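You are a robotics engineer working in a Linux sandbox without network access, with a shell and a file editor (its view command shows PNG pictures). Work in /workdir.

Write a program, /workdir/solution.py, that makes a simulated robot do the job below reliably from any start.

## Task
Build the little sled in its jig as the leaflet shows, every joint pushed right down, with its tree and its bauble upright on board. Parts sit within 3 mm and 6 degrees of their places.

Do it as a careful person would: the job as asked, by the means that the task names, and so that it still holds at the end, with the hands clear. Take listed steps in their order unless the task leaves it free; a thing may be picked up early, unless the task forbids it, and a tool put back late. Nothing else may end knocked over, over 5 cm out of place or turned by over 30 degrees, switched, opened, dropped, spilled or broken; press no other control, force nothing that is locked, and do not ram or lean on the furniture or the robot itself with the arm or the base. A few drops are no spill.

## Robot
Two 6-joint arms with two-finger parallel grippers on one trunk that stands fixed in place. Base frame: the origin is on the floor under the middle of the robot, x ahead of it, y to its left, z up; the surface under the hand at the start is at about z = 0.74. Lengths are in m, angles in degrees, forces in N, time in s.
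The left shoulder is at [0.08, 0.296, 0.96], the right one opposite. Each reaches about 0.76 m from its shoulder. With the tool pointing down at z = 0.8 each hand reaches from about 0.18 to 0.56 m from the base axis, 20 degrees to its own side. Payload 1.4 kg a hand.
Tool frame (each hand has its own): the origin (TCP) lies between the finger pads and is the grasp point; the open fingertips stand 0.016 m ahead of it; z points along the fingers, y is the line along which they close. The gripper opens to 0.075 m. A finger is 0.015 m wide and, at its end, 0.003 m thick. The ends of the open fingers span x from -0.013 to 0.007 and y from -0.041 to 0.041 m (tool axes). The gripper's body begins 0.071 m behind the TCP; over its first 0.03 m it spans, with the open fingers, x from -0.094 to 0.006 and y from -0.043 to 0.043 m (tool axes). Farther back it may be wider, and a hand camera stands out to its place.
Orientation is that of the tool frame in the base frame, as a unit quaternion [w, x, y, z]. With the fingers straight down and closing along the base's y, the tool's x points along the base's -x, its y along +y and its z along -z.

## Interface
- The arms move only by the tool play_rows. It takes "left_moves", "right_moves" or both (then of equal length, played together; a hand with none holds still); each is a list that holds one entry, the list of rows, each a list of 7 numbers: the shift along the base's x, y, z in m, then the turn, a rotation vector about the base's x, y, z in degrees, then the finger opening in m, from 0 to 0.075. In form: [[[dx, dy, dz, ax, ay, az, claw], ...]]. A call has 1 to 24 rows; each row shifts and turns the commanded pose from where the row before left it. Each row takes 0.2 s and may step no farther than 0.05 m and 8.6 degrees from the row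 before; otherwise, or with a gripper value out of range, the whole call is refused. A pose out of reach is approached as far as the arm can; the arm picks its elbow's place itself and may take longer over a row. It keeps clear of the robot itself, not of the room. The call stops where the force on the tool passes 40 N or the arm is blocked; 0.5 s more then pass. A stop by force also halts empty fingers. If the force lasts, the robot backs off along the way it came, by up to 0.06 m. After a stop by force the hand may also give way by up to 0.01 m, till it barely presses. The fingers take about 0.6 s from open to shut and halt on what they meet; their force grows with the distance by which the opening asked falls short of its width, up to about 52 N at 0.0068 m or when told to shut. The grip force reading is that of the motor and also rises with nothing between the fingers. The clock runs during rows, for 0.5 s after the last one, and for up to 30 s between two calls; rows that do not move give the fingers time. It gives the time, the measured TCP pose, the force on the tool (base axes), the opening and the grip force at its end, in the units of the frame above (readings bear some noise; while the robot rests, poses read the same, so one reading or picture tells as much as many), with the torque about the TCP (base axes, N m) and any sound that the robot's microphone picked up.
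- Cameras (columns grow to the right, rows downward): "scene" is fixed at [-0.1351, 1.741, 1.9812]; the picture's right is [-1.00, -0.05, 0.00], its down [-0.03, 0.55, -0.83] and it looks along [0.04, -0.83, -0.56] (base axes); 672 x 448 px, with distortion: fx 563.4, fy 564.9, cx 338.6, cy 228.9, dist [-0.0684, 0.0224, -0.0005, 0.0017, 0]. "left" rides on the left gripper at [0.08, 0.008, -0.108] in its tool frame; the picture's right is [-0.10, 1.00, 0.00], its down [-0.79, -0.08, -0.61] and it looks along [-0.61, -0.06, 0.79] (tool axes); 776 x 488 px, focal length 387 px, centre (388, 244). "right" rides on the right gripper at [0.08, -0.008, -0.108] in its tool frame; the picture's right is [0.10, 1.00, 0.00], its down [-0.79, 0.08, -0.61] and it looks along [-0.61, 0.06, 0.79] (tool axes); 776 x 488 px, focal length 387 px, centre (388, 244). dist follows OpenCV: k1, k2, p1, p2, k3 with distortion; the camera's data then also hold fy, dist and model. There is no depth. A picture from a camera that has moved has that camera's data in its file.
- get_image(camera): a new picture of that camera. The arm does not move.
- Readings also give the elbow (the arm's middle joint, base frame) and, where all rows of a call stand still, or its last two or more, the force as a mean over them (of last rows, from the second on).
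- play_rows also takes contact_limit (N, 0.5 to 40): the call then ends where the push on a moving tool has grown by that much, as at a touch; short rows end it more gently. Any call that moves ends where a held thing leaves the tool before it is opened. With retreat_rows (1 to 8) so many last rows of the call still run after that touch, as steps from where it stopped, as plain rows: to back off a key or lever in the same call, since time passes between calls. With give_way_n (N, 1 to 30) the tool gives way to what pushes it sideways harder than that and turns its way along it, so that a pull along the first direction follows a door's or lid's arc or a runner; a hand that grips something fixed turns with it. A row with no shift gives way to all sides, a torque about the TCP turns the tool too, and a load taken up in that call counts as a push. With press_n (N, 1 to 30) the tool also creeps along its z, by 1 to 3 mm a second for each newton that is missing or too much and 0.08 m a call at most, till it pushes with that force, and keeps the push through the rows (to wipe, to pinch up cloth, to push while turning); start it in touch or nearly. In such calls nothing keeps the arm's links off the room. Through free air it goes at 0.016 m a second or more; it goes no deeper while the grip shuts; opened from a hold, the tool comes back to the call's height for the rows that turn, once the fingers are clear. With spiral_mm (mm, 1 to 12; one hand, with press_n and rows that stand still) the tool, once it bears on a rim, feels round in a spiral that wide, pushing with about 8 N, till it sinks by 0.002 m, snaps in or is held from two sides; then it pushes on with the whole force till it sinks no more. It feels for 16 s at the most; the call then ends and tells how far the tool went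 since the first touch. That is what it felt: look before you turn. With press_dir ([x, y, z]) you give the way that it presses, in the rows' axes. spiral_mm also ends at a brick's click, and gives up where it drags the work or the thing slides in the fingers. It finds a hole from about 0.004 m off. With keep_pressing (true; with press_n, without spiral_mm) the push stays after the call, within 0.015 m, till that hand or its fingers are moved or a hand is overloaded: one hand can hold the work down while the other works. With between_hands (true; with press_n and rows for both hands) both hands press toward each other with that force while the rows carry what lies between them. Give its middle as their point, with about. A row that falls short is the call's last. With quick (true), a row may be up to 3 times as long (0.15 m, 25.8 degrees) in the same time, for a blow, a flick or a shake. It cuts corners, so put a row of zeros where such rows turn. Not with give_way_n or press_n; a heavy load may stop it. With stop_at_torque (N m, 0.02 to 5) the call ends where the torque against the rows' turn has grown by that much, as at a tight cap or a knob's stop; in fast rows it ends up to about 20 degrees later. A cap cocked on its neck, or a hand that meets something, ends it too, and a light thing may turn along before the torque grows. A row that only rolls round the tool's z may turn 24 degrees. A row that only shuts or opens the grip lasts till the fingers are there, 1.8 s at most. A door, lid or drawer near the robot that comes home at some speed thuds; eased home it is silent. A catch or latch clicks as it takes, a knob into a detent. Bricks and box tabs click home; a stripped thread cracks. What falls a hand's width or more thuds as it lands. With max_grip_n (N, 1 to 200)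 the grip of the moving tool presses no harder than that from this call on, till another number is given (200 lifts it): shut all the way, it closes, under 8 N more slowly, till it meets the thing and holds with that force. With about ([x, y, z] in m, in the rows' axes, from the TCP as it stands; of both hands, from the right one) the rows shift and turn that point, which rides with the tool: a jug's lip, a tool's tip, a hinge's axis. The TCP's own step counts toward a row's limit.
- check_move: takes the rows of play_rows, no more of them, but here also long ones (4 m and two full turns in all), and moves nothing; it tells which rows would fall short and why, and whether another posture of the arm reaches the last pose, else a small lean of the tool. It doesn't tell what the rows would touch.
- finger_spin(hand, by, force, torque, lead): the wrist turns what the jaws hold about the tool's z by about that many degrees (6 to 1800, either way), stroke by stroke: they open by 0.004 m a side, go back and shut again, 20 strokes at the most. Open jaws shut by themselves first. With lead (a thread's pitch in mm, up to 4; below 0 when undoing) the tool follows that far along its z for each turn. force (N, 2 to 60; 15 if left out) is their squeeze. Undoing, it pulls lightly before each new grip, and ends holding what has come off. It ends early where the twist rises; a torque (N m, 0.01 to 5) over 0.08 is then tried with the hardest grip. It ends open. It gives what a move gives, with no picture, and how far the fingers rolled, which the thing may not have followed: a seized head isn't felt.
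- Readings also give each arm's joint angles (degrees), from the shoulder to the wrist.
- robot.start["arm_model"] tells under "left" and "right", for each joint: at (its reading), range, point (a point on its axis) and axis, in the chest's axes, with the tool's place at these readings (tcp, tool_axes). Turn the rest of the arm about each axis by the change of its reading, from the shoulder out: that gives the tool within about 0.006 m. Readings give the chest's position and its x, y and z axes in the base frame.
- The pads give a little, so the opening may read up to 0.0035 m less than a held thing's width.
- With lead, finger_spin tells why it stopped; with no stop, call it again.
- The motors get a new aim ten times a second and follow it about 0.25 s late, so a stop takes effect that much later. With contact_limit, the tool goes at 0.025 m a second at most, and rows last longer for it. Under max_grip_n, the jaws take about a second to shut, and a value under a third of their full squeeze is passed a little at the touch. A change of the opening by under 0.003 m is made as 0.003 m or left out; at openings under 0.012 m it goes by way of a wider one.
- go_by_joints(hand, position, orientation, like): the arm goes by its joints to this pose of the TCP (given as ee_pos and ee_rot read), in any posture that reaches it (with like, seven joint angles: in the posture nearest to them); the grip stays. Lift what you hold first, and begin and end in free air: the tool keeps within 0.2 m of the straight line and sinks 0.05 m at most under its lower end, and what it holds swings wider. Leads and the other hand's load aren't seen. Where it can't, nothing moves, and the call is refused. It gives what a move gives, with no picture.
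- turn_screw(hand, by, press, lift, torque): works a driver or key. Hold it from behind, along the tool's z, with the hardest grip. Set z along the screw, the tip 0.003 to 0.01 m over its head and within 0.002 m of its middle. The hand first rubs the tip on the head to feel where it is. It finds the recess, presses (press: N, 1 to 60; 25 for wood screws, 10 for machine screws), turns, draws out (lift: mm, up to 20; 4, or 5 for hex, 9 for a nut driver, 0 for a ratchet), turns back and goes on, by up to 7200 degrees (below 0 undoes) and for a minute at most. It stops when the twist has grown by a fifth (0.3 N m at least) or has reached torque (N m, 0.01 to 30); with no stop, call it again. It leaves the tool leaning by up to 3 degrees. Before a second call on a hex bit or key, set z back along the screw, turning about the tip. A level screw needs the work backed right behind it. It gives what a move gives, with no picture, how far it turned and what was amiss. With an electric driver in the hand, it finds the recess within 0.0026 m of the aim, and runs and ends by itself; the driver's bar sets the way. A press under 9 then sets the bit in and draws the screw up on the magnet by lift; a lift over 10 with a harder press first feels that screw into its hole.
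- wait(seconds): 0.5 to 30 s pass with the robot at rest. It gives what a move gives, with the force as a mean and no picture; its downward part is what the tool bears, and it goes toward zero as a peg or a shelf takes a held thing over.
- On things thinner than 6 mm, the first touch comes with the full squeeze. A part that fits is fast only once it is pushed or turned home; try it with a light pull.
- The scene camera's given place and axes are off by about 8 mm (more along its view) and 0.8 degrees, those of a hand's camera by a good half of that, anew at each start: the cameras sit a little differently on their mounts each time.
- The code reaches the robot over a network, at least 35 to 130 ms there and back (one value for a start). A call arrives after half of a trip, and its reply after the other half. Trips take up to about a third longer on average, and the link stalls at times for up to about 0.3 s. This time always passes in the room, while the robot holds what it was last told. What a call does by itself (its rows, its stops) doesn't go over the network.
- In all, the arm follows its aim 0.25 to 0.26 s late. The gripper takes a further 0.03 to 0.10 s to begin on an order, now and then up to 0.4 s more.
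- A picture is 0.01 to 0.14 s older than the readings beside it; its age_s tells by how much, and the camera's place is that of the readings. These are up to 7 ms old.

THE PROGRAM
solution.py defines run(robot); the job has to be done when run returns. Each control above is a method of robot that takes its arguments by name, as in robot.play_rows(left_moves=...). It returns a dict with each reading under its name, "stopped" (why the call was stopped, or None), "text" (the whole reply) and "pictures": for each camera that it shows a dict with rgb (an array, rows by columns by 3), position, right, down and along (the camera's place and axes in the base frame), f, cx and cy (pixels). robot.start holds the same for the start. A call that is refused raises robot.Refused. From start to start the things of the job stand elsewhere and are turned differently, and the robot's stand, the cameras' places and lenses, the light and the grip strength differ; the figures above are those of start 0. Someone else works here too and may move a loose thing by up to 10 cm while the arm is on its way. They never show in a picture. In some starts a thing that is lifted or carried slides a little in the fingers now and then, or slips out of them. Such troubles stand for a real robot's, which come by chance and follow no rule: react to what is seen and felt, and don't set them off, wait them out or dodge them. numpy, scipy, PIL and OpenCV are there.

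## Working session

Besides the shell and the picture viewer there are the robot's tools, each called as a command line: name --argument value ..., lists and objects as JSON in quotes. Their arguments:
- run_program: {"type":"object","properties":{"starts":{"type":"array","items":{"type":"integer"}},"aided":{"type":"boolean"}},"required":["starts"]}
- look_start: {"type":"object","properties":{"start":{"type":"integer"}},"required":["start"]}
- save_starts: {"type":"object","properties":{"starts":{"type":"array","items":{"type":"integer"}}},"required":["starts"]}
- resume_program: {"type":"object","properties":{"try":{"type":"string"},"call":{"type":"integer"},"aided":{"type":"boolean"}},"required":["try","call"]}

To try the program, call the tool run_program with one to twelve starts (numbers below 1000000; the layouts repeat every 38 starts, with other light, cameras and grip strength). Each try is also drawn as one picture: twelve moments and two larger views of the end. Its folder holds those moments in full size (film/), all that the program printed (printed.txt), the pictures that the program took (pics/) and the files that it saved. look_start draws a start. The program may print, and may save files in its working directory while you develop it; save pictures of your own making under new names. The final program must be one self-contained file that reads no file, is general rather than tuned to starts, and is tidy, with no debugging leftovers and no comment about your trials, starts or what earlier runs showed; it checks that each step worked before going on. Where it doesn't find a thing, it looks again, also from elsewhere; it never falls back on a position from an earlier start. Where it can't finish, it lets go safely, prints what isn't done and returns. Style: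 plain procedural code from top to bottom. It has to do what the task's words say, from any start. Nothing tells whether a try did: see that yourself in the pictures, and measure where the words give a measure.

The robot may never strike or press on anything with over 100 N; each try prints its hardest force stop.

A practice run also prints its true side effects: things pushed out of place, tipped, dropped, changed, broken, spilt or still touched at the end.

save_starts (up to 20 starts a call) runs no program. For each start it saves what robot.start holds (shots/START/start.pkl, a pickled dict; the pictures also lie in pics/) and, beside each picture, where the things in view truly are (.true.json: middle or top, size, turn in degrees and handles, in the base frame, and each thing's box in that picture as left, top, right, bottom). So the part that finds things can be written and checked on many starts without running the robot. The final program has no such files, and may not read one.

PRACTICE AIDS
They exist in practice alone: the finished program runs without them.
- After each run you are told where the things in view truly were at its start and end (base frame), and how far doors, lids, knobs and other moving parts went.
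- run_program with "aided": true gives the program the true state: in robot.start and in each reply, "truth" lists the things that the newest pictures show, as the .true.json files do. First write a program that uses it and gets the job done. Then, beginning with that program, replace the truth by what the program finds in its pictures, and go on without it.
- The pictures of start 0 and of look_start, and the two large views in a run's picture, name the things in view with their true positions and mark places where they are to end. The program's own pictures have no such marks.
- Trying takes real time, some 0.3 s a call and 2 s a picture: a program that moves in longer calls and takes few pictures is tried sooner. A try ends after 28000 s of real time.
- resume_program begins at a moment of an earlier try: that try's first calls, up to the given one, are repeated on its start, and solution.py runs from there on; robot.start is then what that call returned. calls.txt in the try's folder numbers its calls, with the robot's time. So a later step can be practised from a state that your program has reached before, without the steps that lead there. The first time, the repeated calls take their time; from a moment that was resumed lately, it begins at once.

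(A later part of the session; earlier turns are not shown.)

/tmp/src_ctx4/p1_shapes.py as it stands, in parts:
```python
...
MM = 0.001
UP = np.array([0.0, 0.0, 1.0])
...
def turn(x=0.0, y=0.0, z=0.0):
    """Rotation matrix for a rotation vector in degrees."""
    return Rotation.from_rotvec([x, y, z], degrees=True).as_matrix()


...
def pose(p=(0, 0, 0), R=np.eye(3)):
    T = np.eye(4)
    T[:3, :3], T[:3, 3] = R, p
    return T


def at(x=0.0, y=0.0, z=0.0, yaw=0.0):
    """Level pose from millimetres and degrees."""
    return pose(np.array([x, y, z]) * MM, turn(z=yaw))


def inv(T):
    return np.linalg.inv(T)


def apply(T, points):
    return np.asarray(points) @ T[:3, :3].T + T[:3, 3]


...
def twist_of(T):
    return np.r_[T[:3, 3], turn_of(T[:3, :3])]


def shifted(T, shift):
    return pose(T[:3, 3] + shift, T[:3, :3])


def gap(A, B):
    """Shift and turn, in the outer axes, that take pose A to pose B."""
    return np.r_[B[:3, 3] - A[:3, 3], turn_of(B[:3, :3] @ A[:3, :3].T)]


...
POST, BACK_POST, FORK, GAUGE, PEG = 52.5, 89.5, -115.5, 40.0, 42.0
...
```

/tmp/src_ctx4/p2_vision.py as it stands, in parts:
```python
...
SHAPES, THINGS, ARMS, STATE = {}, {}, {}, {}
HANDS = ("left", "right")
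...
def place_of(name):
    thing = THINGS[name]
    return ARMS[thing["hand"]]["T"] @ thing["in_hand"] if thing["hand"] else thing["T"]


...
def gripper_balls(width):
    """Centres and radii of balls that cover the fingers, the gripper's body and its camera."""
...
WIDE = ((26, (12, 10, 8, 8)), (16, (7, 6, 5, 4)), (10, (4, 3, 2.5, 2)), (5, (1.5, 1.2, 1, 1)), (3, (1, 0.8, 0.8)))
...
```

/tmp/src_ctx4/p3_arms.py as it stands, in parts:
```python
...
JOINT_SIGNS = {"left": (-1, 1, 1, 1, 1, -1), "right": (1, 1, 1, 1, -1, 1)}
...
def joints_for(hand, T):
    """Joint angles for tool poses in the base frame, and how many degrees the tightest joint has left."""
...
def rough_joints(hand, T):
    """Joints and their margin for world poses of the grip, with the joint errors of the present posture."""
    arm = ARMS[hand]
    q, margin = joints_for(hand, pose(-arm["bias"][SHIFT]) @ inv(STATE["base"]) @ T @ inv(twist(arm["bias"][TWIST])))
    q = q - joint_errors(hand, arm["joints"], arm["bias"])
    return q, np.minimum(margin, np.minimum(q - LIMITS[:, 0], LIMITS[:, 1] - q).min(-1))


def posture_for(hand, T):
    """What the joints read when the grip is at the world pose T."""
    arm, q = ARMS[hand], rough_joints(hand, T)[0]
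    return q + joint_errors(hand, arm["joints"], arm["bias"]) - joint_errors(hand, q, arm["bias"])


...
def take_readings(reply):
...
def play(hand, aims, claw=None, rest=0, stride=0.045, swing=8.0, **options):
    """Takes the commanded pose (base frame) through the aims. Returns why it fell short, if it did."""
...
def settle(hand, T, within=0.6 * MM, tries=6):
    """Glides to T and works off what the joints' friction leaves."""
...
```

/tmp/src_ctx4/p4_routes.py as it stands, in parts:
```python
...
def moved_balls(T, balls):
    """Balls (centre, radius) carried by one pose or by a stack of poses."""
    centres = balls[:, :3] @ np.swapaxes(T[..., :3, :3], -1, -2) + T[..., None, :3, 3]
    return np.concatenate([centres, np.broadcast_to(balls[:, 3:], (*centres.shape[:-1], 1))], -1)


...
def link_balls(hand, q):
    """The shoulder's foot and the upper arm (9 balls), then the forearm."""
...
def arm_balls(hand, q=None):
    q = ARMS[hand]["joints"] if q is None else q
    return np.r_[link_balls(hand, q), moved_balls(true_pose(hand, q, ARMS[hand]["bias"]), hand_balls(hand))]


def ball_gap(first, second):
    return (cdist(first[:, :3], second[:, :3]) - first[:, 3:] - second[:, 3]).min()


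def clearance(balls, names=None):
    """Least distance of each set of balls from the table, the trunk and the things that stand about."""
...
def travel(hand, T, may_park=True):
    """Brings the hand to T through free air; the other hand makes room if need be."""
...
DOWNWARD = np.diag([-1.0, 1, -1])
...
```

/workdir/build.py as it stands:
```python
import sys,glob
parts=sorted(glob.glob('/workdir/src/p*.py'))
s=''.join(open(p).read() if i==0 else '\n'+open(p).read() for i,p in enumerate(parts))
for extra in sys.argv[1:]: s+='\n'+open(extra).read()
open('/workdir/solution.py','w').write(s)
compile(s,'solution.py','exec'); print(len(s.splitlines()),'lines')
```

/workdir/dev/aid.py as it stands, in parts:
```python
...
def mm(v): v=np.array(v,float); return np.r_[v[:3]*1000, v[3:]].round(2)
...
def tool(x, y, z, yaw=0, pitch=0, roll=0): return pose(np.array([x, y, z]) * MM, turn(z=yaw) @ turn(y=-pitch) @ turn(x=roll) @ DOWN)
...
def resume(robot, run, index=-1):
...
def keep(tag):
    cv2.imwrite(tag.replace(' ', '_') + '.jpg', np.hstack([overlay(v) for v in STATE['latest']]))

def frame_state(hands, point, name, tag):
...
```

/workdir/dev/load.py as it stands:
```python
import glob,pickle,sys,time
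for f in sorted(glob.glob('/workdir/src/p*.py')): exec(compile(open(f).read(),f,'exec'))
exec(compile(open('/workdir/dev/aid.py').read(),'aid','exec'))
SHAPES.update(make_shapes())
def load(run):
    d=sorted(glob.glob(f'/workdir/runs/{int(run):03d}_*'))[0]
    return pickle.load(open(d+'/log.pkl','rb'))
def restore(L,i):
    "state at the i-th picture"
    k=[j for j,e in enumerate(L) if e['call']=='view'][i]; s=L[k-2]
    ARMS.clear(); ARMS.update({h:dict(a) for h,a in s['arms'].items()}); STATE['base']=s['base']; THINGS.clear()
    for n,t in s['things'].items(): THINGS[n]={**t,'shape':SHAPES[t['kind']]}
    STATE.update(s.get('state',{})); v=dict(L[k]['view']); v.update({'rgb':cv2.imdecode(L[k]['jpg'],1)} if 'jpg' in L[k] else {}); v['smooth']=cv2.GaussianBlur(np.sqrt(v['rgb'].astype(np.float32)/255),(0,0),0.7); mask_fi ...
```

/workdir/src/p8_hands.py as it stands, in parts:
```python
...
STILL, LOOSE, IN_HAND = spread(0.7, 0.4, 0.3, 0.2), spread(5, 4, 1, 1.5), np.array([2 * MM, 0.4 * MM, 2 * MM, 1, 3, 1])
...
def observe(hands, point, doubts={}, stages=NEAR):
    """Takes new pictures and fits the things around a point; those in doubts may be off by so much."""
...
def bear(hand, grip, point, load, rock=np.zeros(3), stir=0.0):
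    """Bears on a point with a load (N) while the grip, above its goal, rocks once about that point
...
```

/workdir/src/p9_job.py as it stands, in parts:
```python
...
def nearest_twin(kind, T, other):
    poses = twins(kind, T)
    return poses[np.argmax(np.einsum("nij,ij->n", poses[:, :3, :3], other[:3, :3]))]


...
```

resume_program --try "023_start3" --call 210

```text
start 3: the program ran to its end; ended at 343 s after 65 calls; force stops 0; side effects: sledge bearer is still touched; picture: runs/026_start3/film.png
truly, at the start (base frame, m): sled runner middle [0.459, 0.228, 0.778], turned -94.0 degrees; sled runner middle [0.456, 0.183, 0.778], turned -94.0 degrees; cross bearer middle [0.313, 0.247, 0.756], turned 91.0 degrees; cross bearer middle [0.46, 0.31, 0.76], turned -94.0 degrees; backrest middle [0.539, 0.305, 0.784], turned -94.0 degrees; narrow slat middle [0.393, -0.106, 0.756], turned -103.0 degrees; narrow slat middle [0.366, -0.223, 0.756], turned -103.0 degrees; wide slat middle [0.379, -0.165, 0.756], turned -103.0 degrees; tow bar middle [0.58, -0.176, 0.748], turned 94.0 degrees; small bauble middle [0.635, -0.161, 0.772], turned 156.0 degrees; mini yarn tree middle [0.583, -0.274, 0.777], turned 8.0 degrees; green mailer left front ear middle [0.305, -0.463, 0.741], turned to -0.0 degrees (shut 90.0, open 0.0); green mailer left outer wall middle [0.375, -0.445, 0.741], turned to -0.0 degrees (shut 90.0, open 0.0); green mailer left wall top middle [0.375, -0.41, 0.741], turned to -0.0 degrees (shut 90.0, open 0.0); green mailer left inner wall middle [0.375, -0.376, 0.741], turned to -0.0 degrees (shut 90.0, open 0.0); green mailer front wall middle [0.303, -0.58, 0.741], turned to -0.0 degrees (shut 90.0, open 0.0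)
truly, at the end (base frame, m): sled runner middle [0.455, 0.12, 0.782], turned -90.0 degrees; sled runner middle [0.454, 0.04, 0.782], turned -90.0 degrees; cross bearer middle [0.313, 0.247, 0.756], turned 91.0 degrees; cross bearer middle [0.521, 0.082, 0.827], turned -90.0 degrees; backrest middle [0.539, 0.305, 0.784], turned -94.0 degrees; narrow slat middle [0.393, -0.106, 0.756], turned -103.0 degrees; narrow slat middle [0.366, -0.223, 0.756], turned -103.0 degrees; wide slat middle [0.379, -0.165, 0.756], turned -103.0 degrees; tow bar middle [0.58, -0.176, 0.748], turned 94.0 degrees; small bauble middle [0.635, -0.161, 0.772], turned 156.0 degrees; mini yarn tree middle [0.583, -0.274, 0.777], turned 8.0 degrees; slat rest middle [0.379, -0.165, 0.746], turned -103.0 degrees; ornament rack middle [0.522, -0.12, 0.748], turned -90.0 degrees; slotted rack middle [0.472, 0.267, 0.745], turned -94.0 degrees; leaflet middle [0.765, 0.148, 0.873], turned -91.0 degrees; green mailer left inner wall middle [0.375, -0.376, 0.741], turned to -0.0 degrees (shut 90.0, open 0.0)
truly, parts that move: green mailer left front ear turns from 90 (shut) to 0 (open) degrees: -0 at the start, -0 to -0 on the way, -0 at the end; green mailer left outer wall turns from 90 (shut) to 0 (open) degrees: -0 at the start, -0 to -0 on the way, -0 at the end; green mailer left wall top turns from 90 (shut) to 0 (open) degrees: -0 at the start, -0 to -0 on the way, -0 at the end; green mailer left inner wall turns from 90 (shut) to 0 (open) degrees: -0 at the start, -0 to -0 on the way, -0 at the end; green mailer front wall turns from 90 (shut) to 0 (open) degrees: -0 at the start, -0 to -0 on the way, -0 at the end
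(0, 0, -8) -0.4,-1.2,4.6 -0.5,-1.2,4.5 -0.5,-1.2,4.5 -0.5,-1.1,4.4 [ 0.1 -0.2 -0.1]
(0, 0, 3) -0.2,-0.8,2.1 -0.2,-0.8,1.9 -0.2,-0.8,1.9 -0.2,-0.8,1.9 [ 0.1 -0.8 -0.5]
(0, 0, -1.5) -0.3,-0.9,1.6 -0.3,-0.9,1.6 -0.3,-0.9,1.6 -0.2,-0.9,1.6 [-1.   0.4  0.2]
(0, 0, 3) 0.0,-1.0,0.7 0.0,-1.0,0.7 0.0,-1.0,0.8 0.1,-1.0,0.8 [-1.8  1.1  0.3]
(0, 0, -2) -0.1,-0.7,0.9 -0.1,-0.7,0.9 -0.2,-0.7,0.9 -0.2,-0.7,0.9 [0.  0.  0.2]
(1, 0, 0) -1.2,-0.6,0.8 -1.2,-0.6,0.8 -1.2,-0.6,0.8 -1.2,-0.6,0.8 [-0.8  0.1 -0.6]
(0, 0, -1) -1.0,-0.2,1.7 -1.0,-0.2,1.7 -1.0,-0.2,1.7 -1.0,-0.2,1.7 [ 1.  -0.4 -0.3]
(0, 0, -1) -0.8,-0.5,2.4 -0.8,-0.4,2.1 -0.8,-0.4,2.1 -0.7,-0.4,2.1 [-0.5  0.5 -0.5]
(0, 0, -1) -1.0,-0.3,1.5 -0.9,-0.3,1.6 -0.9,-0.3,1.6 -0.9,-0.3,1.6 [-1.6  0.5  0.1]
(0, 0, 1) -0.8,-0.3,0.6 -0.8,-0.3,0.6 -0.8,-0.3,0.6 -0.8,-0.3,0.6 [-1.3  0.3 -1.8]
(0, 0, 1) -0.2,-0.5,0.5 -0.2,-0.5,0.4 -0.2,-0.5,0.4 -0.2,-0.5,0.4 [1.  0.8 0.3]
(0, 0, 1) -0.2,-0.5,-0.6 -0.2,-0.5,-0.6 -0.6,-0.7,-0.6 -0.6,-0.7,-0.6 [-1.5  0.8 -0.9]
(0, 0, 1) -1.2,-0.7,-1.3 -1.2,-0.7,-1.3 -1.1,-0.7,-1.3 -1.1,-0.7,-1.2 [-1.6  0.8 -0.7]
(0, 0, 0) -1.1,-0.7,-1.2 -1.1,-0.7,-1.2 -1.1,-0.7,-1.2 -1.0,-0.7,-1.2 [-1.3  0.8  0.5]
(0, 0, 0) -1.0,-0.7,-1.1 -1.0,-0.7,-1.1 -1.0,-0.7,-1.1 -0.9,-0.7,-1.1 [-1.8  0.1 -0.4]
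(0, 0, 0) -0.9,-0.7,-1.1 -0.9,-0.7,-1.1 -0.9,-0.7,-1.0 -0.9,-0.7,-1.0 [-0.9 -0.3  0. ]
```

```bash
cd /workdir; python3 - <<'E'
exec(open('dev/load.py').read())
L=load(23)
i0=[i for i,e in enumerate(L) if e['call']=='snap' and any(x.get('n')==21 for x in L[i:i+2])][0]
A=L[i0]['arms']['left']['aim']; hand='left'
for e in L[i0:]:
    if e['call']=='play_rows' and e['n']<=66 and 'left_moves' in e['kw']:
        r=e['r']
        for row in e['kw']['left_moves'][0]: A=pose(A[:3,3]+row[:3],turn(*row[3:6])@A[:3,:3])
        q=(np.delete(r[hand+"_joint angles"],2)-(0,0,90,0,90,0))*JOINT_SIGNS[hand]
        print(e['n'],len(e['kw']['left_moves'][0]),'t',r['time_s'],'aim-q',(joints_for(hand,A)[0]-q).round(2),'aim-pos',((A[:3,3]-r['left_ee_pos'])/MM).round(1),'F',r['left_contact_force'],r['left_torque'])
print([e['r']['text'] for e in L if e.get('n')==25][0])
E
```

```text
23 3 t 249.7 aim-q [-0.02  0.3  -0.48  0.32 -0.03 -0.08] aim-pos [ 0.6 -0.5 -0.5] F [-3.7, 1.0, 0.0] [-0.03, 0.0, 0.0]
24 2 t 250.7 aim-q [ 0.11  0.14  0.17 -0.21 -0.32  0.03] aim-pos [-0.8  0.1 -2. ] F [-2.0, 1.5, -0.1] [0.0, -0.03, -0.04]
25 2 t 251.8 aim-q [ 0.11  0.05 -0.5   0.41 -0.23  0.04] aim-pos [ 1.2 -0.3  2.8] F [-1.1, 0.4, -0.5] [0.02, -0.02, -0.01]
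26 2 t 252.9 aim-q [ 0.14  0.1  -0.23  0.16 -0.19  0.06] aim-pos [0.4 0.7 0.1] F [-1.5, 0.2, -0.9] [0.04, 0.0, 0.05]
27 2 t 253.9 aim-q [ 0.1  -0.08 -0.21  0.17 -0.15  0.11] aim-pos [0.6 0.3 1.4] F [0.7, -0.9, -0.7] [0.06, -0.04, 0.02]
28 2 t 254.9 aim-q [-0.02 -0.17 -0.2   0.07 -0.11  0.06] aim-pos [ 0.9 -0.8  2.4] F [-0.7, -0.2, 0.2] [0.0, -0.02, -0.03]
31 2 t 256.5 aim-q [ 0.01 -0.15 -0.38  0.19 -0.16 -0.3 ] aim-pos [ 1.6 -0.9  3.4] F [1.0, -0.1, -0.7] [0.01, 0.04, -0.03]
32 2 t 257.5 aim-q [-0.01 -0.14 -0.69  0.4  -0.17 -0.31] aim-pos [ 2.4 -1.2  4.8] F [0.0, -0.5, -0.1] [-0.01, -0.04, -0.02]
33 2 t 258.5 aim-q [-0.04  0.04 -1.09  0.66 -0.21 -0.34] aim-pos [ 2.8 -1.6  5. ] F [0.1, 0.1, -0.5] [0.01, -0.02, -0.04]
34 2 t 259.5 aim-q [ 0.05  0.13 -1.07  0.4  -0.25 -0.26] aim-pos [ 3.1 -1.7  4.3] F [-1.4, 0.2, -0.1] [-0.01, 0.01, -0.01]
35 2 t 260.5 aim-q [-0.05 -0.06 -0.4  -0.13 -0.28 -0.35] aim-pos [ 2.1 -2.   2.6] F [3.8, -0.8, 0.5] [0.02, 0.04, 0.0]
36 2 t 261.5 aim-q [ 0.1  -0.15 -0.43 -0.05 -0.32 -0.2 ] aim-pos [ 2.7 -0.6  3.6] F [2.8, -0.8, -0.2] [-0.03, 0.0, -0.07]
39 2 t 263.1 aim-q [ 0.1  -0.32 -0.36 -0.22 -0.4  -0.46] aim-pos [ 3.1 -1.6  4.7] F [0.8, 0.2, -1.2] [0.03, -0.01, -0.03]
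40 2 t 264.1 aim-q [-0.03 -0.42 -0.47 -0.23 -0.27 -0.53] aim-pos [ 4.1 -2.4  6.6] F [1.6, -0.6, -0.5] [0.06, 0.01, -0.01]
41 2 t 265.1 aim-q [-0.18 -0.45 -0.42 -0.56  0.03 -0.5 ] aim-pos [ 4.7 -2.6  6.1] F [-1.5, -0.3, -0.6] [0.02, 0.01, 0.0]
42 2 t 266.2 aim-q [-0.13 -0.46 -0.46 -0.68  0.09 -0.45] aim-pos [ 5.7 -2.4  6. ] F [1.5, -0.3, -0.7] [0.06, 0.05, -0.01]
43 2 t 267.2 aim-q [-0.02 -0.1  -0.63 -0.81  0.11 -0.39] aim-pos [ 6.3 -2.1  3.8] F [-0.6, -1.1, -0.1] [0.03, 0.05, 0.01]
44 2 t 268.2 aim-q [-0.04 -0.1  -0.46 -1.06  0.13 -0.39] aim-pos [ 6.7 -2.   3.4] F [-5.5, 1.6, 0.1] [-0.01, 0.02, -0.07]
47 2 t 269.8 aim-q [-0.04 -0.18 -0.34 -0.36  0.23 -0.55] aim-pos [ 3.8 -0.7  2.9] F [0.4, -0.5, -0.3] [0.02, 0.01, -0.04]
48 2 t 270.8 aim-q [-0.04 -0.02 -0.77  0.78  0.32 -0.48] aim-pos [1.5 0.  3.4] F [1.7, -0.1, 0.2] [-0.01, 0.02, 0.0]
49 2 t 271.8 aim-q [-0.06  0.15 -0.11  0.12  0.12 -0.17] aim-pos [-0.3 -0.1 -0.8] F [-0.6, 1.0, 0.1] [-0.02, 0.0, -0.02]
50 2 t 272.8 aim-q [ 0.04  0.22 -0.52  0.3  -0.17 -0.03] aim-pos [ 0.4 -0.7  0.6] F [1.6, 0.7, 0.3] [0.04, 0.02, -0.04]
51 2 t 273.8 aim-q [-0.06  0.21 -0.7   0.37 -0.02 -0.12] aim-pos [ 1.3 -1.   1.8] F [-1.4, 0.0, -0.8] [-0.03, 0.01, 0.01]
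52 2 t 274.8 aim-q [-0.04  0.25 -0.65  0.35  0.05 -0.04] aim-pos [ 0.7 -0.6  1. ] F [-0.2, 0.2, 0.4] [0.01, 0.02, 0.0]
55 2 t 276.4 aim-q [ 0.06  0.03  0.29 -0.29 -0.17 -0.06] aim-pos [-0.2 -0.2 -0.9] F [0.1, 0.5, 0.5] [0.0, 0.02, -0.01]
56 2 t 277.6 aim-q [-0.12 -0.09 -0.13  0.02  0.01 -0.07] aim-pos [ 0.8 -1.2  1.7] F [5.8, -1.5, -1.6] [0.02, 0.01, -0.02]
57 2 t 278.6 aim-q [-0.01 -0.04 -0.51  0.15  0.01 -0.05] aim-pos [ 2.1 -0.6  2.5] F [-0.3, 0.5, -0.2] [-0.03, -0.02, -0.02]
58 2 t 279.6 aim-q [ 0.09  0.19 -0.93  0.37 -0.12 -0.04] aim-pos [ 2.7 -0.5  3.3] F [-2.1, 1.1, -1.2] [0.02, -0.04, -0.01]
59 2 t 280.6 aim-q [ 0.04  0.3  -0.67  0.38 -0.24 -0.14] aim-pos [ 1.1 -0.7  0.6] F [-1.1, -0.6, -0.2] [0.02, 0.01, -0.02]
60 2 t 281.6 aim-q [-0.04  0.45 -0.53  0.25 -0.25 -0.12] aim-pos [ 0.  -1.2 -1.4] F [-0.9, 1.1, 0.3] [0.02, -0.02, 0.01]
61 2 t 282.8 aim-q [-0.09  0.46 -0.12 -0.34 -0.27 -0.12] aim-pos [ 0.4 -1.7 -2.9] F [-1.7, -0.1, 0.0] [0.01, 0.0, -0.01]
62 2 t 283.8 aim-q [-0.11  0.28  0.11 -0.6  -0.29 -0.11] aim-pos [ 0.3 -2.  -2. ] F [0.7, 1.3, -0.2] [0.0, -0.01, 0.0]
63 2 t 284.8 aim-q [-0.13  0.16  0.08 -0.3  -0.01 -0.2 ] aim-pos [ 0.  -1.2 -1.8] F [-0.5, -0.1, 0.1] [0.0, -0.03, -0.03]
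64 2 t 285.9 aim-q [-0.15  0.34 -0.59  0.35  0.1  -0.27] aim-pos [-0.1 -1.4 -0.8] F [-6.1, 1.0, 0.3] [-0.05, -0.02, 0.03]
65 2 t 286.9 aim-q [-0.11  0.58 -0.22  0.    0.29 -0.28] aim-pos [ 0.3  0.  -4.1] F [-1.8, 0.4, 1.5] [0.03, -0.01, 0.01]
66 2 t 287.9 aim-q [-0.04  1.   -0.49  0.04  0.34 -0.35] aim-pos [ 0.4  0.4 -6.6] F [0.3, -1.0, 2.6] [0.15, -0.03, 0.03]
time_s: 251.8
left_ee_pos: [0.5167, 0.0792, 0.8271]
left_ee_rot: [-0.041, -0.694, 0.717, -0.048]
left_contact_force: [-1.1, 0.4, -0.5]
left_torque: [0.02, -0.02, -0.01]
left_width: 0.0072
left_finger_force: 58.1
left_joint angles: [18.9, 53.8, 0.0, 62.5, 60.8, 83.3, 107.1]
left_elbow: [0.2813, 0.2251, 1.1159]
right_ee_pos: [0.4047, -0.0927, 0.93]
right_ee_rot: [0.285, -0.538, 0.774, 0.172]
right_contact_force: [0.1, -0.3, 0.0]
right_torque: [-0.01, -0.02, 0.02]
right_width: 0.0125
right_finger_force: 0.1
right_joint angles: [24.7, 9.7, 0.0, 110.2, 28.9, 65.6, -37.9]
right_elbow: [0.119, -0.2729, 1.22]
left joints allow a turn about the tool's z of: [60.0, -10.0]
chest position: [-0.0001, -0.0001, 0.9599]
chest axes: [[1.0, 0.0, 0.0], [0.0, 1.0, 0.0], [0.0, 0.0, 1.0]]
```

```bash
cd /workdir; cat > exp/e16.py <<'E'
def go(robot):
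    resume(robot,23,22); hand='left'; arm=ARMS[hand]
    L=pickle.load(open('/workdir/runs/023_start3/log.pkl','rb'))
    play(hand,[shifted(arm['aim'],UP*15*MM)],rest=1)
    for e in L:
        if e['call']=='play_rows' and 23<=e['n']<=60 and 'left_moves' in e['kw']:
            r=robot.play_rows(**e['kw']); take_readings(r)
            for row in e['kw']['left_moves'][0]: A=arm['aim']; arm['aim']=pose(A[:3,3]+row[:3],turn(*row[3:6])@A[:3,:3])
            print(e['n'],(joints_for(hand,arm['aim'])[0]-arm['joints']).round(1),((arm['aim'][:3,3]-arm['read'][:3,3])/MM).round(1),r['left_contact_force'])
E
python3 build.py dev/aid.py exp/e16.py
```

```text
1919 lines
```

resume_program --try "023_start3" --call 210

```text
start 3: the program ran to its end; ended at 281 s after 32 calls; force stops 0; side effects: sledge bearer is still touched; picture: runs/027_start3/film.png
truly, at the start (base frame, m): sled runner middle [0.459, 0.228, 0.778], turned -94.0 degrees; sled runner middle [0.456, 0.183, 0.778], turned -94.0 degrees; cross bearer middle [0.313, 0.247, 0.756], turned 91.0 degrees; cross bearer middle [0.46, 0.31, 0.76], turned -94.0 degrees; backrest middle [0.539, 0.305, 0.784], turned -94.0 degrees; narrow slat middle [0.393, -0.106, 0.756], turned -103.0 degrees; narrow slat middle [0.366, -0.223, 0.756], turned -103.0 degrees; wide slat middle [0.379, -0.165, 0.756], turned -103.0 degrees; tow bar middle [0.58, -0.176, 0.748], turned 94.0 degrees; small bauble middle [0.635, -0.161, 0.772], turned 156.0 degrees; mini yarn tree middle [0.583, -0.274, 0.777], turned 8.0 degrees; green mailer left front ear middle [0.305, -0.463, 0.741], turned to -0.0 degrees (shut 90.0, open 0.0); green mailer left outer wall middle [0.375, -0.445, 0.741], turned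 to -0.0 degrees (shut 90.0, open 0.0); green mailer left wall top middle [0.375, -0.41, 0.741], turned to -0.0 degrees (shut 90.0, open 0.0); green mailer left inner wall middle [0.375, -0.376, 0.741], turned to -0.0 degrees (shut 90.0, open 0.0); green mailer front wall middle [0.303, -0.58, 0.741], turned to -0.0 degrees (shut 90.0, open 0.0)
truly, at the end (base frame, m): sled runner middle [0.455, 0.12, 0.782], turned -90.0 degrees; sled runner middle [0.454, 0.04, 0.782], turned -90.0 degrees; cross bearer middle [0.313, 0.247, 0.756], turned 91.0 degrees; cross bearer middle [0.52, 0.08, 0.83], turned -88.0 degrees; backrest middle [0.539, 0.305, 0.784], turned -94.0 degrees; narrow slat middle [0.393, -0.106, 0.756], turned -103.0 degrees; narrow slat middle [0.366, -0.223, 0.756], turned -103.0 degrees; wide slat middle [0.379, -0.165, 0.756], turned -103.0 degrees; tow bar middle [0.58, -0.176, 0.748], turned 94.0 degrees; small bauble middle [0.635, -0.161, 0.772], turned 156.0 degrees; mini yarn tree middle [0.583, -0.274, 0.777], turned 8.0 degrees; slat rest middle [0.379, -0.165, 0.746], turned -103.0 degrees; ornament rack middle [0.522, -0.12, 0.748], turned -90.0 degrees; slotted rack middle [0.472, 0.267, 0.745], turned -94.0 degrees; leaflet middle [0.765, 0.148, 0.873], turned -91.0 degrees; green mailer left inner wall middle [0.375, -0.376, 0.741], turned to -0.0 degrees (shut 90.0, open 0.0)
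truly, parts that move: green mailer left front ear turns from 90 (shut) to 0 (open) degrees: -0 at the start, -0 to -0 on the way, -0 at the end; green mailer left outer wall turns from 90 (shut) to 0 (open) degrees: -0 at the start, -0 to -0 on the way, -0 at the end; green mailer left wall top turns from 90 (shut) to 0 (open) degrees: -0 at the start, -0 to -0 on the way, -0 at the end; green mailer left inner wall turns from 90 (shut) to 0 (open) degrees: -0 at the start, -0 to -0 on the way, -0 at the end; green mailer front wall turns from 90 (shut) to 0 (open) degrees: -0 at the start, -0 to -0 on the way, -0 at the end
23 [ 0.   0.2  0.5 -0.6 -0.1 -0.1] [-0.4  0.2 -3.7] [0.8, -0.8, 0.2]
24 [-0.   0.3 -0.4  0.  -0.1  0. ] [ 0.7 -0.7 -0.9] [-0.8, 0.6, -0.2]
25 [ 0.1 -0.2  0.3 -0.2 -0.3  0.1] [-0.4  0.   0.3] [0.3, -0.1, -0.1]
26 [ 0.1  0.1  0.2 -0.1 -0.3  0.2] [-0.8  0.3 -1.6] [-2.6, 0.3, -0.6]
27 [ 0.1 -0.  -0.2  0.1 -0.2  0.2] [ 0.5 -0.3  1.4] [1.5, -0.3, -0.8]
28 [-0.1  0.1 -0.9  0.5 -0.1  0.1] [ 1.6 -1.6  3.3] [-2.1, -0.3, -0.5]
31 [-0.  -0.1 -0.6  0.2 -0.1 -0.1] [ 1.9 -1.   3.5] [0.1, 0.1, -0.6]
32 [-0.   0.1 -0.9  0.5 -0.1 -0.1] [ 1.7 -0.8  3. ] [0.8, -0.4, 0.1]
33 [ 0.   0.3 -0.9  0.6 -0.1 -0.1] [ 1.2 -0.7  1.5] [-1.4, 1.1, 0.1]
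34 [-0.   0.3 -0.5  0.4 -0.2 -0.1] [ 0.2 -0.8 -0.3] [-0.6, 0.3, 0.4]
35 [ 0.1  0.2 -0.7  0.6 -0.2 -0. ] [ 0.9 -0.2  1.9] [1.2, 0.1, 0.0]
36 [ 0.   0.1 -0.4  0.3 -0.2  0. ] [ 0.5 -0.5  1.3] [1.3, 0.4, 0.1]
39 [ 0.  -0.1 -0.3  0.2 -0.1 -0.2] [ 0.7 -0.5  2.6] [0.3, -0.8, 0.0]
40 [-0.1 -0.2 -0.1  0.  -0.1 -0.3] [ 0.3 -1.2  2. ] [4.8, -2.6, -0.8]
41 [-0.1 -0.1 -0.5  0.3  0.  -0.4] [ 1.4 -1.   3.2] [1.6, -0.5, 0.0]
42 [-0.1  0.  -0.6  0.4 -0.1 -0.2] [ 0.8 -1.6  2.8] [0.2, -0.1, -0.1]
43 [-0.   0.3 -0.5  0.1  0.  -0.1] [ 1.5 -0.7 -0.3] [-4.0, 1.4, -0.5]
44 [-0.   0.4 -0.8  0.6 -0.2 -0.2] [ 0.8 -0.8  0.9] [0.6, 0.0, -0.2]
47 [-0.1  0.2 -0.4  0.3  0.  -0.3] [ 0.5 -0.6  0.5] [0.8, 0.1, 0.2]
48 [-0.   0.  -0.4  0.1 -0.2  0.1] [ 0.9 -0.9  1.7] [-1.0, 0.3, -0.7]
49 [-0.1  0.1 -0.2  0.2  0.   0. ] [-0.2 -0.5  0.1] [-0.9, 1.7, 0.0]
50 [-0.1  0.1 -0.2  0.2 -0.3  0.2] [-0.7 -1.9  0.9] [3.8, -1.3, 0.2]
51 [-0.   0.  -0.1 -0.  -0.1  0.2] [ 0.2 -0.9  0.7] [0.6, 0.1, -0.7]
52 [-0.1  0.  -0.4  0.1 -0.  -0.1] [ 1.  -1.1  1.8] [-0.7, 0.2, -1.3]
55 [-0.1  0.2 -0.3  0.2  0.1  0.1] [ 0.3 -0.4 -0.3] [-0.8, 0.7, -0.6]
56 [-0.  -0.1 -0.4  0.3  0.   0. ] [ 0.8 -0.6  2.4] [1.4, -0.2, -0.4]
57 [-0.   0.  -0.7  0.4  0.   0. ] [ 1.6 -0.7  2.8] [0.7, 0.1, 0.1]
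58 [ 0.   0.1 -0.5  0.4 -0.1  0.1] [ 0.3 -0.2  1.5] [4.7, -1.7, 0.3]
59 [ 0.   0.1 -0.5  0.3 -0.2  0.1] [ 0.7 -0.5  1.8] [1.4, -0.1, -0.5]
60 [-0.   0.2 -0.4  0.1 -0.2 -0. ] [ 0.4 -1.1  0.3] [1.7, -0.6, 0.1]
```

```bash
cd /workdir; cat src/p4_routes.py
```

```text
# ---------------------------------------------------------------- keeping clear

TRUNK = np.array([(-0.3, -0.42, 0), (0.16, 0.42, 0.855)])
ARM_GAP, PATH_GAP = 0.03, 0.025


def moved_balls(T, balls):
    """Balls (centre, radius) carried by one pose or by a stack of poses."""
    centres = balls[:, :3] @ np.swapaxes(T[..., :3, :3], -1, -2) + T[..., None, :3, 3]
    return np.concatenate([centres, np.broadcast_to(balls[:, 3:], (*centres.shape[:-1], 1))], -1)


def shape_balls(shape, T):
    balls = np.c_[shape["point"][::5], np.full(len(shape["point"][::5]), MM)]
    return moved_balls(T, np.r_[balls, [[0, 0, 0, shape["ball"]]]] if "ball" in shape else balls)


def hand_balls(hand):
    """The gripper with what it holds, in the grip's frame."""
    arm = ARMS[hand]
    balls, held = gripper_balls(max(arm["width"], arm["claw"])), THINGS.get(arm["holds"])
    return np.r_[balls, shape_balls(held["shape"], held["in_hand"])] if held else balls


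def link_balls(hand, q):
    """The shoulder's foot and the upper arm (9 balls), then the forearm."""
    frames = joint_frames(hand, q)
    shoulder, elbow, wrist = frames[1:4, :3, 3]
    centres = np.r_[np.linspace(shoulder - (0.01, 0, 0.1), shoulder, 3), np.linspace(shoulder, elbow, 6),
                    np.linspace(apply(frames[2], (0, 0, 0.06)), wrist, 6)]
    return moved_balls(STATE["base"], np.c_[centres, np.full(15, 0.045)])


def arm_balls(hand, q=None):
    q = ARMS[hand]["joints"] if q is None else q
    return np.r_[link_balls(hand, q), moved_balls(true_pose(hand, q, ARMS[hand]["bias"]), hand_balls(hand))]


def ball_gap(first, second):
    return (cdist(first[:, :3], second[:, :3]) - first[:, 3:] - second[:, 3]).min()


def clearance(balls, names=None):
    """Least distance of each set of balls from the table, the trunk and the things that stand about."""
    P = balls[..., :3].reshape(-1, 3)
    in_base = apply(inv(STATE["base"]), P)
    distance = np.minimum(P[:, 2], norm(np.maximum(TRUNK[0] - in_base, in_base - TRUNK[1]).clip(0)))
    for name in THINGS if names is None else names:
        if not THINGS[name]["hand"]:
            distance = np.minimum(distance, distance_to(THINGS[name]["shape"], THINGS[name]["T"], P, 0.075))
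    return (distance.reshape(balls.shape[:-1]) - balls[..., 3]).min(-1)


def path_is_clear(hand, postures, others):
    """Whether an even swing through the postures keeps off the room, the arm itself and the given balls."""
    steps = np.concatenate([np.linspace(a, b, int(abs(b - a).max() / 2.5) + 2) for a, b in zip(postures, postures[1:])])
    carried, bias = hand_balls(hand), ARMS[hand]["bias"]
    links = np.array([link_balls(hand, q) for q in steps])
    hands = moved_balls(np.array([true_pose(hand, q, bias) for q in steps]), carried)
    room = clearance(np.concatenate([links[:, 9:], hands], 1))
    way = np.r_[0, np.cumsum(norm(np.diff(hands[:, 0, :3], axis=0)))]
    need = np.minimum(room[0] + 0.15 * way, room[-1] + 0.15 * (way[-1] - way)).clip(0, PATH_GAP) - 2 * MM
    if (room < need).any():
        return False
    for limit, gaps in ((0.005, [ball_gap(a[:9], b[::3]) for a, b in zip(links, hands)]),
                        (ARM_GAP, [ball_gap(np.r_[a, b[::3]], others) for a, b in zip(links, hands)])):
        if min(gaps) < min(limit, gaps[0] - MM, max(gaps[-1] - MM, limit - 0.01)):
            return False
    return True


def raised(hand, T, lift):
    """The posture for T lifted by so much, or as far as the arm can; the wrist gives way for the rest."""
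    q = posture_for(hand, shifted(T, UP * lift))
    return q.clip(LIMITS[:, 0] + 2, LIMITS[:, 1] - 2)


def route(hand, T, others):
    """Postures that take the hand to T without touching anything, or None."""
    arm, dice = ARMS[hand], np.random.default_rng(0)
    start, end = arm["joints"], posture_for(hand, T)
    ways = [[]]
    for height in (0.12, 0.17, 0.22, 0.28):
        ways.append([raised(hand, pose_, height - pose_[2, 3]) for pose_ in (arm["T"], T) if pose_[2, 3] < height])
    for _ in range(25):
        way = ways[dice.integers(2, 5)]
        via = (start + end) / 2 + dice.normal(0, 12, 6) + (0, -25, 10, 0, 0, 0)
        ways.append(way[:1] + [via.clip(LIMITS[:, 0] + 5, LIMITS[:, 1] - 5)] + way[1:])
    for way in ways:
        if path_is_clear(hand, [start, *way, end], others):
            return [*way, end]
    return None


def parking_pose(hand):
    side = 1 if hand == "left" else -1
    return STATE["base"] @ pose((0.3, 0.42 * side, 1.0), turn(z=25 * side) @ turn(y=-10) @ DOWNWARD)


def find_feet(hand):
    """After a row that fell short the commanded pose is unknown: this names one again."""
    arm = ARMS[hand]
    x, y, z, w = Rotation.from_matrix(arm["read"][:3, :3]).as_quat()
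    like = np.insert(arm["joints"] * JOINT_SIGNS[hand], 2, 0) + (0, 0, 0, 90, 0, 90, 0)
    try:
        arm["aim"] = arm["read"]
        take_readings(STATE["robot"].go_by_joints(hand=hand, position=arm["read"][:3, 3].tolist(),
                                                  orientation=[w, x, y, z], like=like.tolist()))
        arm["adrift"] = False
    except STATE["robot"].Refused:
        pass


def travel(hand, T, may_park=True):
    """Brings the hand to T through free air; the other hand makes room if need be."""
    other = other_than(hand)
    for _ in range(3):
        way = route(hand, T, arm_balls(other))
        if way and not swing_through(hand, way):
            if ARMS[hand]["adrift"]:
                find_feet(hand)
            return True
        if may_park:
            may_park = False
            travel(other, parking_pose(other), False)
        elif not way:
            break
    return False


# ---------------------------------------------------------------- places to look from

DOWNWARD = np.diag([-1.0, 1, -1])


def viewpoint(hand, target, bearing, dip, distance):
    """The grip's pose from which its camera has the target in the free half of its picture."""
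    sight = turn(z=bearing) @ turn(y=dip)[:, 0]
    R = turn(z=bearing) @ turn(y=dip - 71.4) @ DOWNWARD
    return pose(target - sight * distance - R @ ARMS[hand]["camera"][:3, 3], R)


def viewpoints(hand, target, bearing, dip, others):
    """Clear poses that show the target, nearest first to the wanted bearing and dip."""
    wishes = [(abs(turned) / 25 + abs(tilted) / 12 + abs(distance - 0.33) / 0.06, bearing + turned, dip + tilted, distance)
              for turned in range(-90, 91, 15) for tilted in (0, 10, 20, 30) for distance in (0.28, 0.33, 0.39, 0.46)]
    poses = np.array([viewpoint(hand, target, *wish[1:]) for wish in sorted(wishes)])
    postures, margins = rough_joints(hand, poses)
    for T, q in zip(poses[margins > 4], postures[margins > 4]):
        balls = arm_balls(hand, q)
        if clearance(balls[9:]) > PATH_GAP and ball_gap(balls, others) > ARM_GAP + 0.01 and ball_gap(balls[:9], balls[15:]) > 0.01:
            yield T
```

```bash
cd /workdir; cat > exp/brace.py <<'E'
def brace_options(hand, busy, points):
    out=[]
    for name in [n for n in STATE['built'] if THINGS[n]['kind']=='runner']:
        for point,lean,side in product(points,range(-60,81,10),(1,-1)):
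            R=turn(y=-lean)@DOWNWARD@turn(z=90-90*side)
            T=THINGS[name]['T']@pose(np.array(point)*MM-R[:,2]*7*MM,R)
            q,margin=rough_joints(hand,T)
            if margin<4: continue
            room=clearance(moved_balls(T,gripper_balls(0.02)))
            balls=np.r_[link_balls(hand,q),moved_balls(T,gripper_balls(0.02))]
            out.append((name,point,lean,side,round(margin),round(room/MM),round(ball_gap(balls,busy)/MM),T))
    return out
E
cat > dev/t30.py <<'E'
exec(open('dev/load.py').read()); exec(open('exp/brace.py').read())
L=load(23); k=[i for i,e in enumerate([e for e in L if e['call']=='view'])]
v=restore(L,4); print({h:(ARMS[h]['holds'],mm(twist_of(ARMS[h]['T']))[:3]) for h in HANDS}, STATE['built'].keys())
for x in (POST,-POST):
    g=at(x,0,38)@inv(THINGS['bearer 1']['in_hand']) if x>0 else tool(x,0,59,-90)
    busy=np.concatenate([arm_balls('left',posture_for('left',shifted(g,UP*h))) for h in (0,0.04)])
    for o in brace_options('right',busy,[(-POST,0,34),(FORK,0,52),(BACK_POST,0,34)]):
        if o[5]>1 and o[6]>5: print(x,o[:-1])
E
python3 dev/t30.py
```

```text
{'left': ('bearer 1', array([ 49.05,   1.31, 110.6 ])), 'right': (None, array([ -64.57, -179.08,  183.54]))} dict_keys(['runner 2', 'runner 1'])
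52.5 ('runner 2', (-52.5, 0, 34), 20, 1, 47, 6, 7)
52.5 ('runner 2', (-52.5, 0, 34), 30, 1, 59, 6, 24)
52.5 ('runner 2', (-52.5, 0, 34), 40, 1, 58, 6, 43)
52.5 ('runner 2', (-52.5, 0, 34), 50, 1, 50, 6, 60)
52.5 ('runner 2', (-115.5, 0, 52), -10, 1, 14, 6, 18)
52.5 ('runner 2', (-115.5, 0, 52), 0, 1, 28, 6, 33)
52.5 ('runner 2', (-115.5, 0, 52), 10, 1, 39, 6, 48)
52.5 ('runner 2', (-115.5, 0, 52), 20, 1, 50, 6, 66)
52.5 ('runner 2', (-115.5, 0, 52), 30, 1, 61, 6, 84)
52.5 ('runner 2', (-115.5, 0, 52), 40, 1, 55, 6, 104)
52.5 ('runner 2', (-115.5, 0, 52), 50, 1, 46, 6, 120)
52.5 ('runner 2', (-115.5, 0, 52), 60, 1, 37, 6, 132)
52.5 ('runner 2', (-115.5, 0, 52), 70, 1, 28, 6, 140)
52.5 ('runner 1', (-52.5, 0, 34), 30, 1, 30, 6, 19)
52.5 ('runner 1', (-52.5, 0, 34), 40, 1, 42, 6, 38)
52.5 ('runner 1', (-52.5, 0, 34), 50, 1, 47, 6, 54)
52.5 ('runner 1', (-115.5, 0, 52), 10, 1, 17, 6, 10)
52.5 ('runner 1', (-115.5, 0, 52), 20, 1, 32, 6, 33)
52.5 ('runner 1', (-115.5, 0, 52), 20, -1, 4, 6, 51)
52.5 ('runner 1', (-115.5, 0, 52), 30, 1, 44, 6, 42)
52.5 ('runner 1', (-115.5, 0, 52), 30, -1, 5, 6, 65)
52.5 ('runner 1', (-115.5, 0, 52), 40, 1, 53, 6, 54)
52.5 ('runner 1', (-115.5, 0, 52), 40, -1, 5, 6, 78)
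52.5 ('runner 1', (-115.5, 0, 52), 50, 1, 44, 6, 66)
52.5 ('runner 1', (-115.5, 0, 52), 60, 1, 34, 6, 83)
52.5 ('runner 1', (-115.5, 0, 52), 70, 1, 25, 5, 100)
-52.5 ('runner 2', (-115.5, 0, 52), 50, 1, 46, 6, 11)
-52.5 ('runner 2', (-115.5, 0, 52), 60, 1, 37, 6, 24)
-52.5 ('runner 2', (-115.5, 0, 52), 70, 1, 28, 6, 35)
-52.5 ('runner 1', (-115.5, 0, 52), 30, -1, 5, 6, 11)
-52.5 ('runner 1', (-115.5, 0, 52), 40, -1, 5, 6, 29)
-52.5 ('runner 1', (-115.5, 0, 52), 50, 1, 44, 6, 18)
-52.5 ('runner 1', (-115.5, 0, 52), 60, 1, 34, 6, 30)
-52.5 ('runner 1', (-115.5, 0, 52), 70, 1, 25, 5, 41)
```

```bash
cd /workdir; cat > exp/e17.py <<'E'
def brace(hand,name,lean=60):
    R=turn(y=-lean)@DOWNWARD; G=pose(np.array((FORK,0,52))*MM-R[:,2]*7*MM,R)
    grip=lambda back: pose(THINGS[name]['T'][:3,3]*(1,0,0)+STATE['built'][name][:3,3]*(0,1,1))@G@pose(-UP*back)
    play(hand,[],claw=0.024,rest=1)
    print('travel',travel(hand,grip(0.04),False))
    for back in (0.02,0.01,0,0):
        observe([hand],grip(0)[:3,3],stages=WIDE); settle(hand,grip(back))
    play(hand,[],claw=0,rest=7,max_grip_n=200)
    print('brace',ARMS[hand]['width'],mm(gap(grip(0),ARMS[hand]['T'])))
def go(robot):
    resume(robot,23,22); hand='left'; name='bearer 1'; arm=ARMS[hand]; thing=THINGS[name]
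    STATE['place']=place=at(POST,0,38); point=apply(place,(0,0,0.010))
    G=lambda: nearest_twin('bearer',place,place_of(name))@inv(thing['in_hand'])
    brace('right','runner 2')
    frame_state(HANDS,point,name,'start'); keep('start')
    for h in (30,26,26):
        settle(hand,shifted(G(),np.array([-0.7,0,h])*MM)); observe(HANDS,point,{name:IN_HAND/3})
    g=shifted(G(),np.array([-0.7,0,0])*MM)
    for h in np.arange(23,14,-2):
        settle(hand,shifted(g,UP*h*MM),0.7*MM,2); print(mm(gap(G(),arm['T']))[:3],end='')
    print()
    for F in (1,2,3,4,5,6,7,8,10,12,14,16,18,0):
        bear(hand,g,point,np.array([0,0,-F])); print(F,mm(gap(G(),arm['T']))[:4].round(1),end=''); frame_state(HANDS,point,name,'')
    keep('end')
E
python3 build.py dev/aid.py exp/e17.py
```

```text
1934 lines
```

resume_program --try "023_start3" --call 210

```text
start 3: the program ran to its end; ended at 315 s after 88 calls; force stops 2, the hardest at 43 N; side effects: sledge bearer is still touched; picture: runs/028_start3/film.png
truly, at the start (base frame, m): sled runner middle [0.459, 0.228, 0.778], turned -94.0 degrees; sled runner middle [0.456, 0.183, 0.778], turned -94.0 degrees; cross bearer middle [0.313, 0.247, 0.756], turned 91.0 degrees; cross bearer middle [0.46, 0.31, 0.76], turned -94.0 degrees; backrest middle [0.539, 0.305, 0.784], turned -94.0 degrees; narrow slat middle [0.393, -0.106, 0.756], turned -103.0 degrees; narrow slat middle [0.366, -0.223, 0.756], turned -103.0 degrees; wide slat middle [0.379, -0.165, 0.756], turned -103.0 degrees; tow bar middle [0.58, -0.176, 0.748], turned 94.0 degrees; small bauble middle [0.635, -0.161, 0.772], turned 156.0 degrees; mini yarn tree middle [0.583, -0.274, 0.777], turned 8.0 degrees; green mailer left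 front ear middle [0.305, -0.463, 0.741], turned to -0.0 degrees (shut 90.0, open 0.0); green mailer left outer wall middle [0.375, -0.445, 0.741], turned to -0.0 degrees (shut 90.0, open 0.0); green mailer left wall top middle [0.375, -0.41, 0.741], turned to -0.0 degrees (shut 90.0, open 0.0); green mailer left inner wall middle [0.375, -0.376, 0.741], turned to -0.0 degrees (shut 90.0, open 0.0); green mailer front wall middle [0.303, -0.58, 0.741], turned to -0.0 degrees (shut 90.0, open 0.0)
truly, at the end (base frame, m): sled runner middle [0.456, 0.12, 0.782], turned -90.0 degrees; sled runner middle [0.457, 0.042, 0.782], turned -90.0 degrees; cross bearer middle [0.313, 0.247, 0.756], turned 91.0 degrees; cross bearer middle [0.521, 0.082, 0.804], turned -90.0 degrees; backrest middle [0.539, 0.305, 0.784], turned -94.0 degrees; narrow slat middle [0.393, -0.106, 0.756], turned -103.0 degrees; narrow slat middle [0.366, -0.223, 0.756], turned -103.0 degrees; wide slat middle [0.379, -0.165, 0.756], turned -103.0 degrees; tow bar middle [0.58, -0.176, 0.748], turned 94.0 degrees; small bauble middle [0.635, -0.161, 0.772], turned 156.0 degrees; mini yarn tree middle [0.583, -0.274, 0.777], turned 8.0 degrees; slat rest middle [0.379, -0.165, 0.746], turned -103.0 degrees; slotted rack middle [0.472, 0.267, 0.745], turned -94.0 degrees; ornament rack middle [0.522, -0.12, 0.748], turned -90.0 degrees; leaflet middle [0.765, 0.148, 0.873], turned -91.0 degrees; green mailer left inner wall middle [0.375, -0.376, 0.741], turned to -0.0 degrees (shut 90.0, open 0.0)
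truly, parts that move: green mailer left front ear turns from 90 (shut) to 0 (open) degrees: -0 at the start, -0 to -0 on the way, -0 at the end; green mailer left outer wall turns from 90 (shut) to 0 (open) degrees: -0 at the start, -0 to -0 on the way, -0 at the end; green mailer left wall top turns from 90 (shut) to 0 (open) degrees: -0 at the start, -0 to -0 on the way, -0 at the end; green mailer left inner wall turns from 90 (shut) to 0 (open) degrees: -0 at the start, -0 to -0 on the way, -0 at the end; green mailer front wall turns from 90 (shut) to 0 (open) degrees: -0 at the start, -0 to -0 on the way, -0 at the end
travel False
brace 0.0 [  0.43 -16.49   6.09  -5.07  -1.2   -1.26]
     start b1(-2.2 1.3 42.2 0.6 -0.3 -0.5) r1(-2.7 -0.1 0.4 -0.1 0.3 -0.1) r2(-0.2 -0.3 -0.1 -0.2 0.1 -0.0)
[-0.44 -0.8  23.53][ 0.17 -0.66 24.3 ][-1.27 -0.5  20.67][-0.13  0.17 16.8 ][-0.62 -0.65 16.85]
1 [-1.7  0.1 16.9 -0. ]      b1(-0.6 0.8 16.8 -0.1 -0.4 0.1) r1(-2.4 0.0 0.4 -1.1 0.3 -0.1) r2(-0.3 -0.3 -0.2 -0.2 0.0 -0.0)
2 [-1.7  1.6 16.7  0.1]      b1(-1.7 1.5 16.4 0.0 0.1 -0.1) r1(-2.3 0.1 0.3 -0.3 0.2 0.0) r2(-0.6 -0.1 -0.0 -1.5 0.0 0.1)
3 [-2.   2.2 15.7  0.1]      b1(-1.6 1.5 16.1 -0.0 -0.1 -0.2) r1(-2.0 0.1 0.2 -0.2 0.2 0.0) r2(-0.7 -0.1 -0.0 -1.6 0.0 0.1)
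4 [-2.5  1.1 15.2  0.1]      b1(-1.6 1.5 15.8 -0.0 0.0 -0.2) r1(-1.7 0.1 0.1 -0.2 0.2 0.0) r2(-0.7 -0.1 -0.0 -1.5 0.0 0.1)
5 [-2.6  1.2 14.8  0.1]      b1(-1.6 1.6 15.6 -0.1 -0.0 -0.1) r1(-1.7 0.1 0.1 -0.2 0.2 0.0) r2(-0.7 -0.1 -0.1 -1.8 0.0 0.1)
6 [-2.3  2.8 13.4  0.3]      b1(-1.6 2.1 14.3 0.0 0.3 -0.1) r1(-1.7 0.1 0.1 -0.2 0.2 0.0) r2(-0.7 -0.1 0.0 -2.6 0.0 0.0)
7 [-3.1  1.7 11.1  0.5]      b1(-1.6 2.9 12.3 0.1 0.0 -0.1) r1(-1.8 0.2 0.1 -0.2 0.2 0.0) r2(-0.8 -0.1 0.0 -3.8 0.1 0.0)
8 [-3.3  1.8 10.4  0.4]      b1(-1.6 2.9 12.1 0.1 -0.1 -0.1) r1(-1.8 0.2 0.1 -0.1 0.2 0.0) r2(-0.7 -0.1 0.0 -3.9 0.1 0.0)
10 [-3.4  2.5  7.8  0.4]      b1(-1.7 3.0 9.6 0.2 -0.1 0.0) r1(-1.7 0.2 0.0 -0.0 0.2 0.0) r2(-0.7 -0.1 -0.0 -3.8 0.1 0.0)
12 [-3.2  2.6  7.   0.9]      b1(-1.6 2.8 9.4 0.5 -0.0 -0.0) r1(-1.6 0.2 0.0 0.2 0.2 0.0) r2(-0.6 -0.1 -0.0 -3.6 0.1 0.0)
14 [-3.7  3.   6.6  1. ]      b1(-1.6 2.8 9.4 0.5 -0.2 -0.1) r1(-1.5 0.2 -0.0 0.3 0.2 0.0) r2(-0.6 -0.1 -0.0 -3.5 0.1 0.0)
16 [-4.2  2.9  6.   1.2]      b1(-1.5 2.6 9.3 0.6 -0.2 -0.1) r1(-1.4 0.3 -0.0 0.4 0.2 0.0) r2(-0.6 -0.0 -0.1 -3.3 0.1 0.0)
18 [-4.5  3.3  5.4  1.2]      b1(-1.5 2.6 9.3 0.7 -0.2 -0.1) r1(-1.4 0.2 -0.0 0.5 0.2 0.0) r2(-0.6 -0.0 -0.1 -3.3 0.1 0.0)
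0 [-1.5  1.  10.1  0.5]      b1(-0.6 2.6 9.9 0.7 0.1 -0.1) r1(-0.8 0.1 -0.2 -0.2 0.1 -0.0) r2(0.2 -0.1 0.7 -3.3 0.1 0.0)
```

```bash
cd /workdir; python3 - <<'E'
s=open('exp/e17.py').read()
s=s.replace("print('travel',travel(hand,grip(0.04),False))","assert travel(hand,grip(0.04))")
s=s.replace("    brace('right','runner 2')\n","    brace('right','runner 2')\n    assert travel(hand,shifted(G(),UP*0.04),False)\n")
s=s.replace("for F in (1,2,3,4,5,6,7,8,10,12,14,16,18,0):","for F in (1,2,3,4,5,6,7,8,10,12,14,16,0):")
s=s.replace("-0.7,0","-0.3,0")
open('exp/e17.py','w').write(s)
E
python3 build.py dev/aid.py exp/e17.py
```

```text
1935 lines
```

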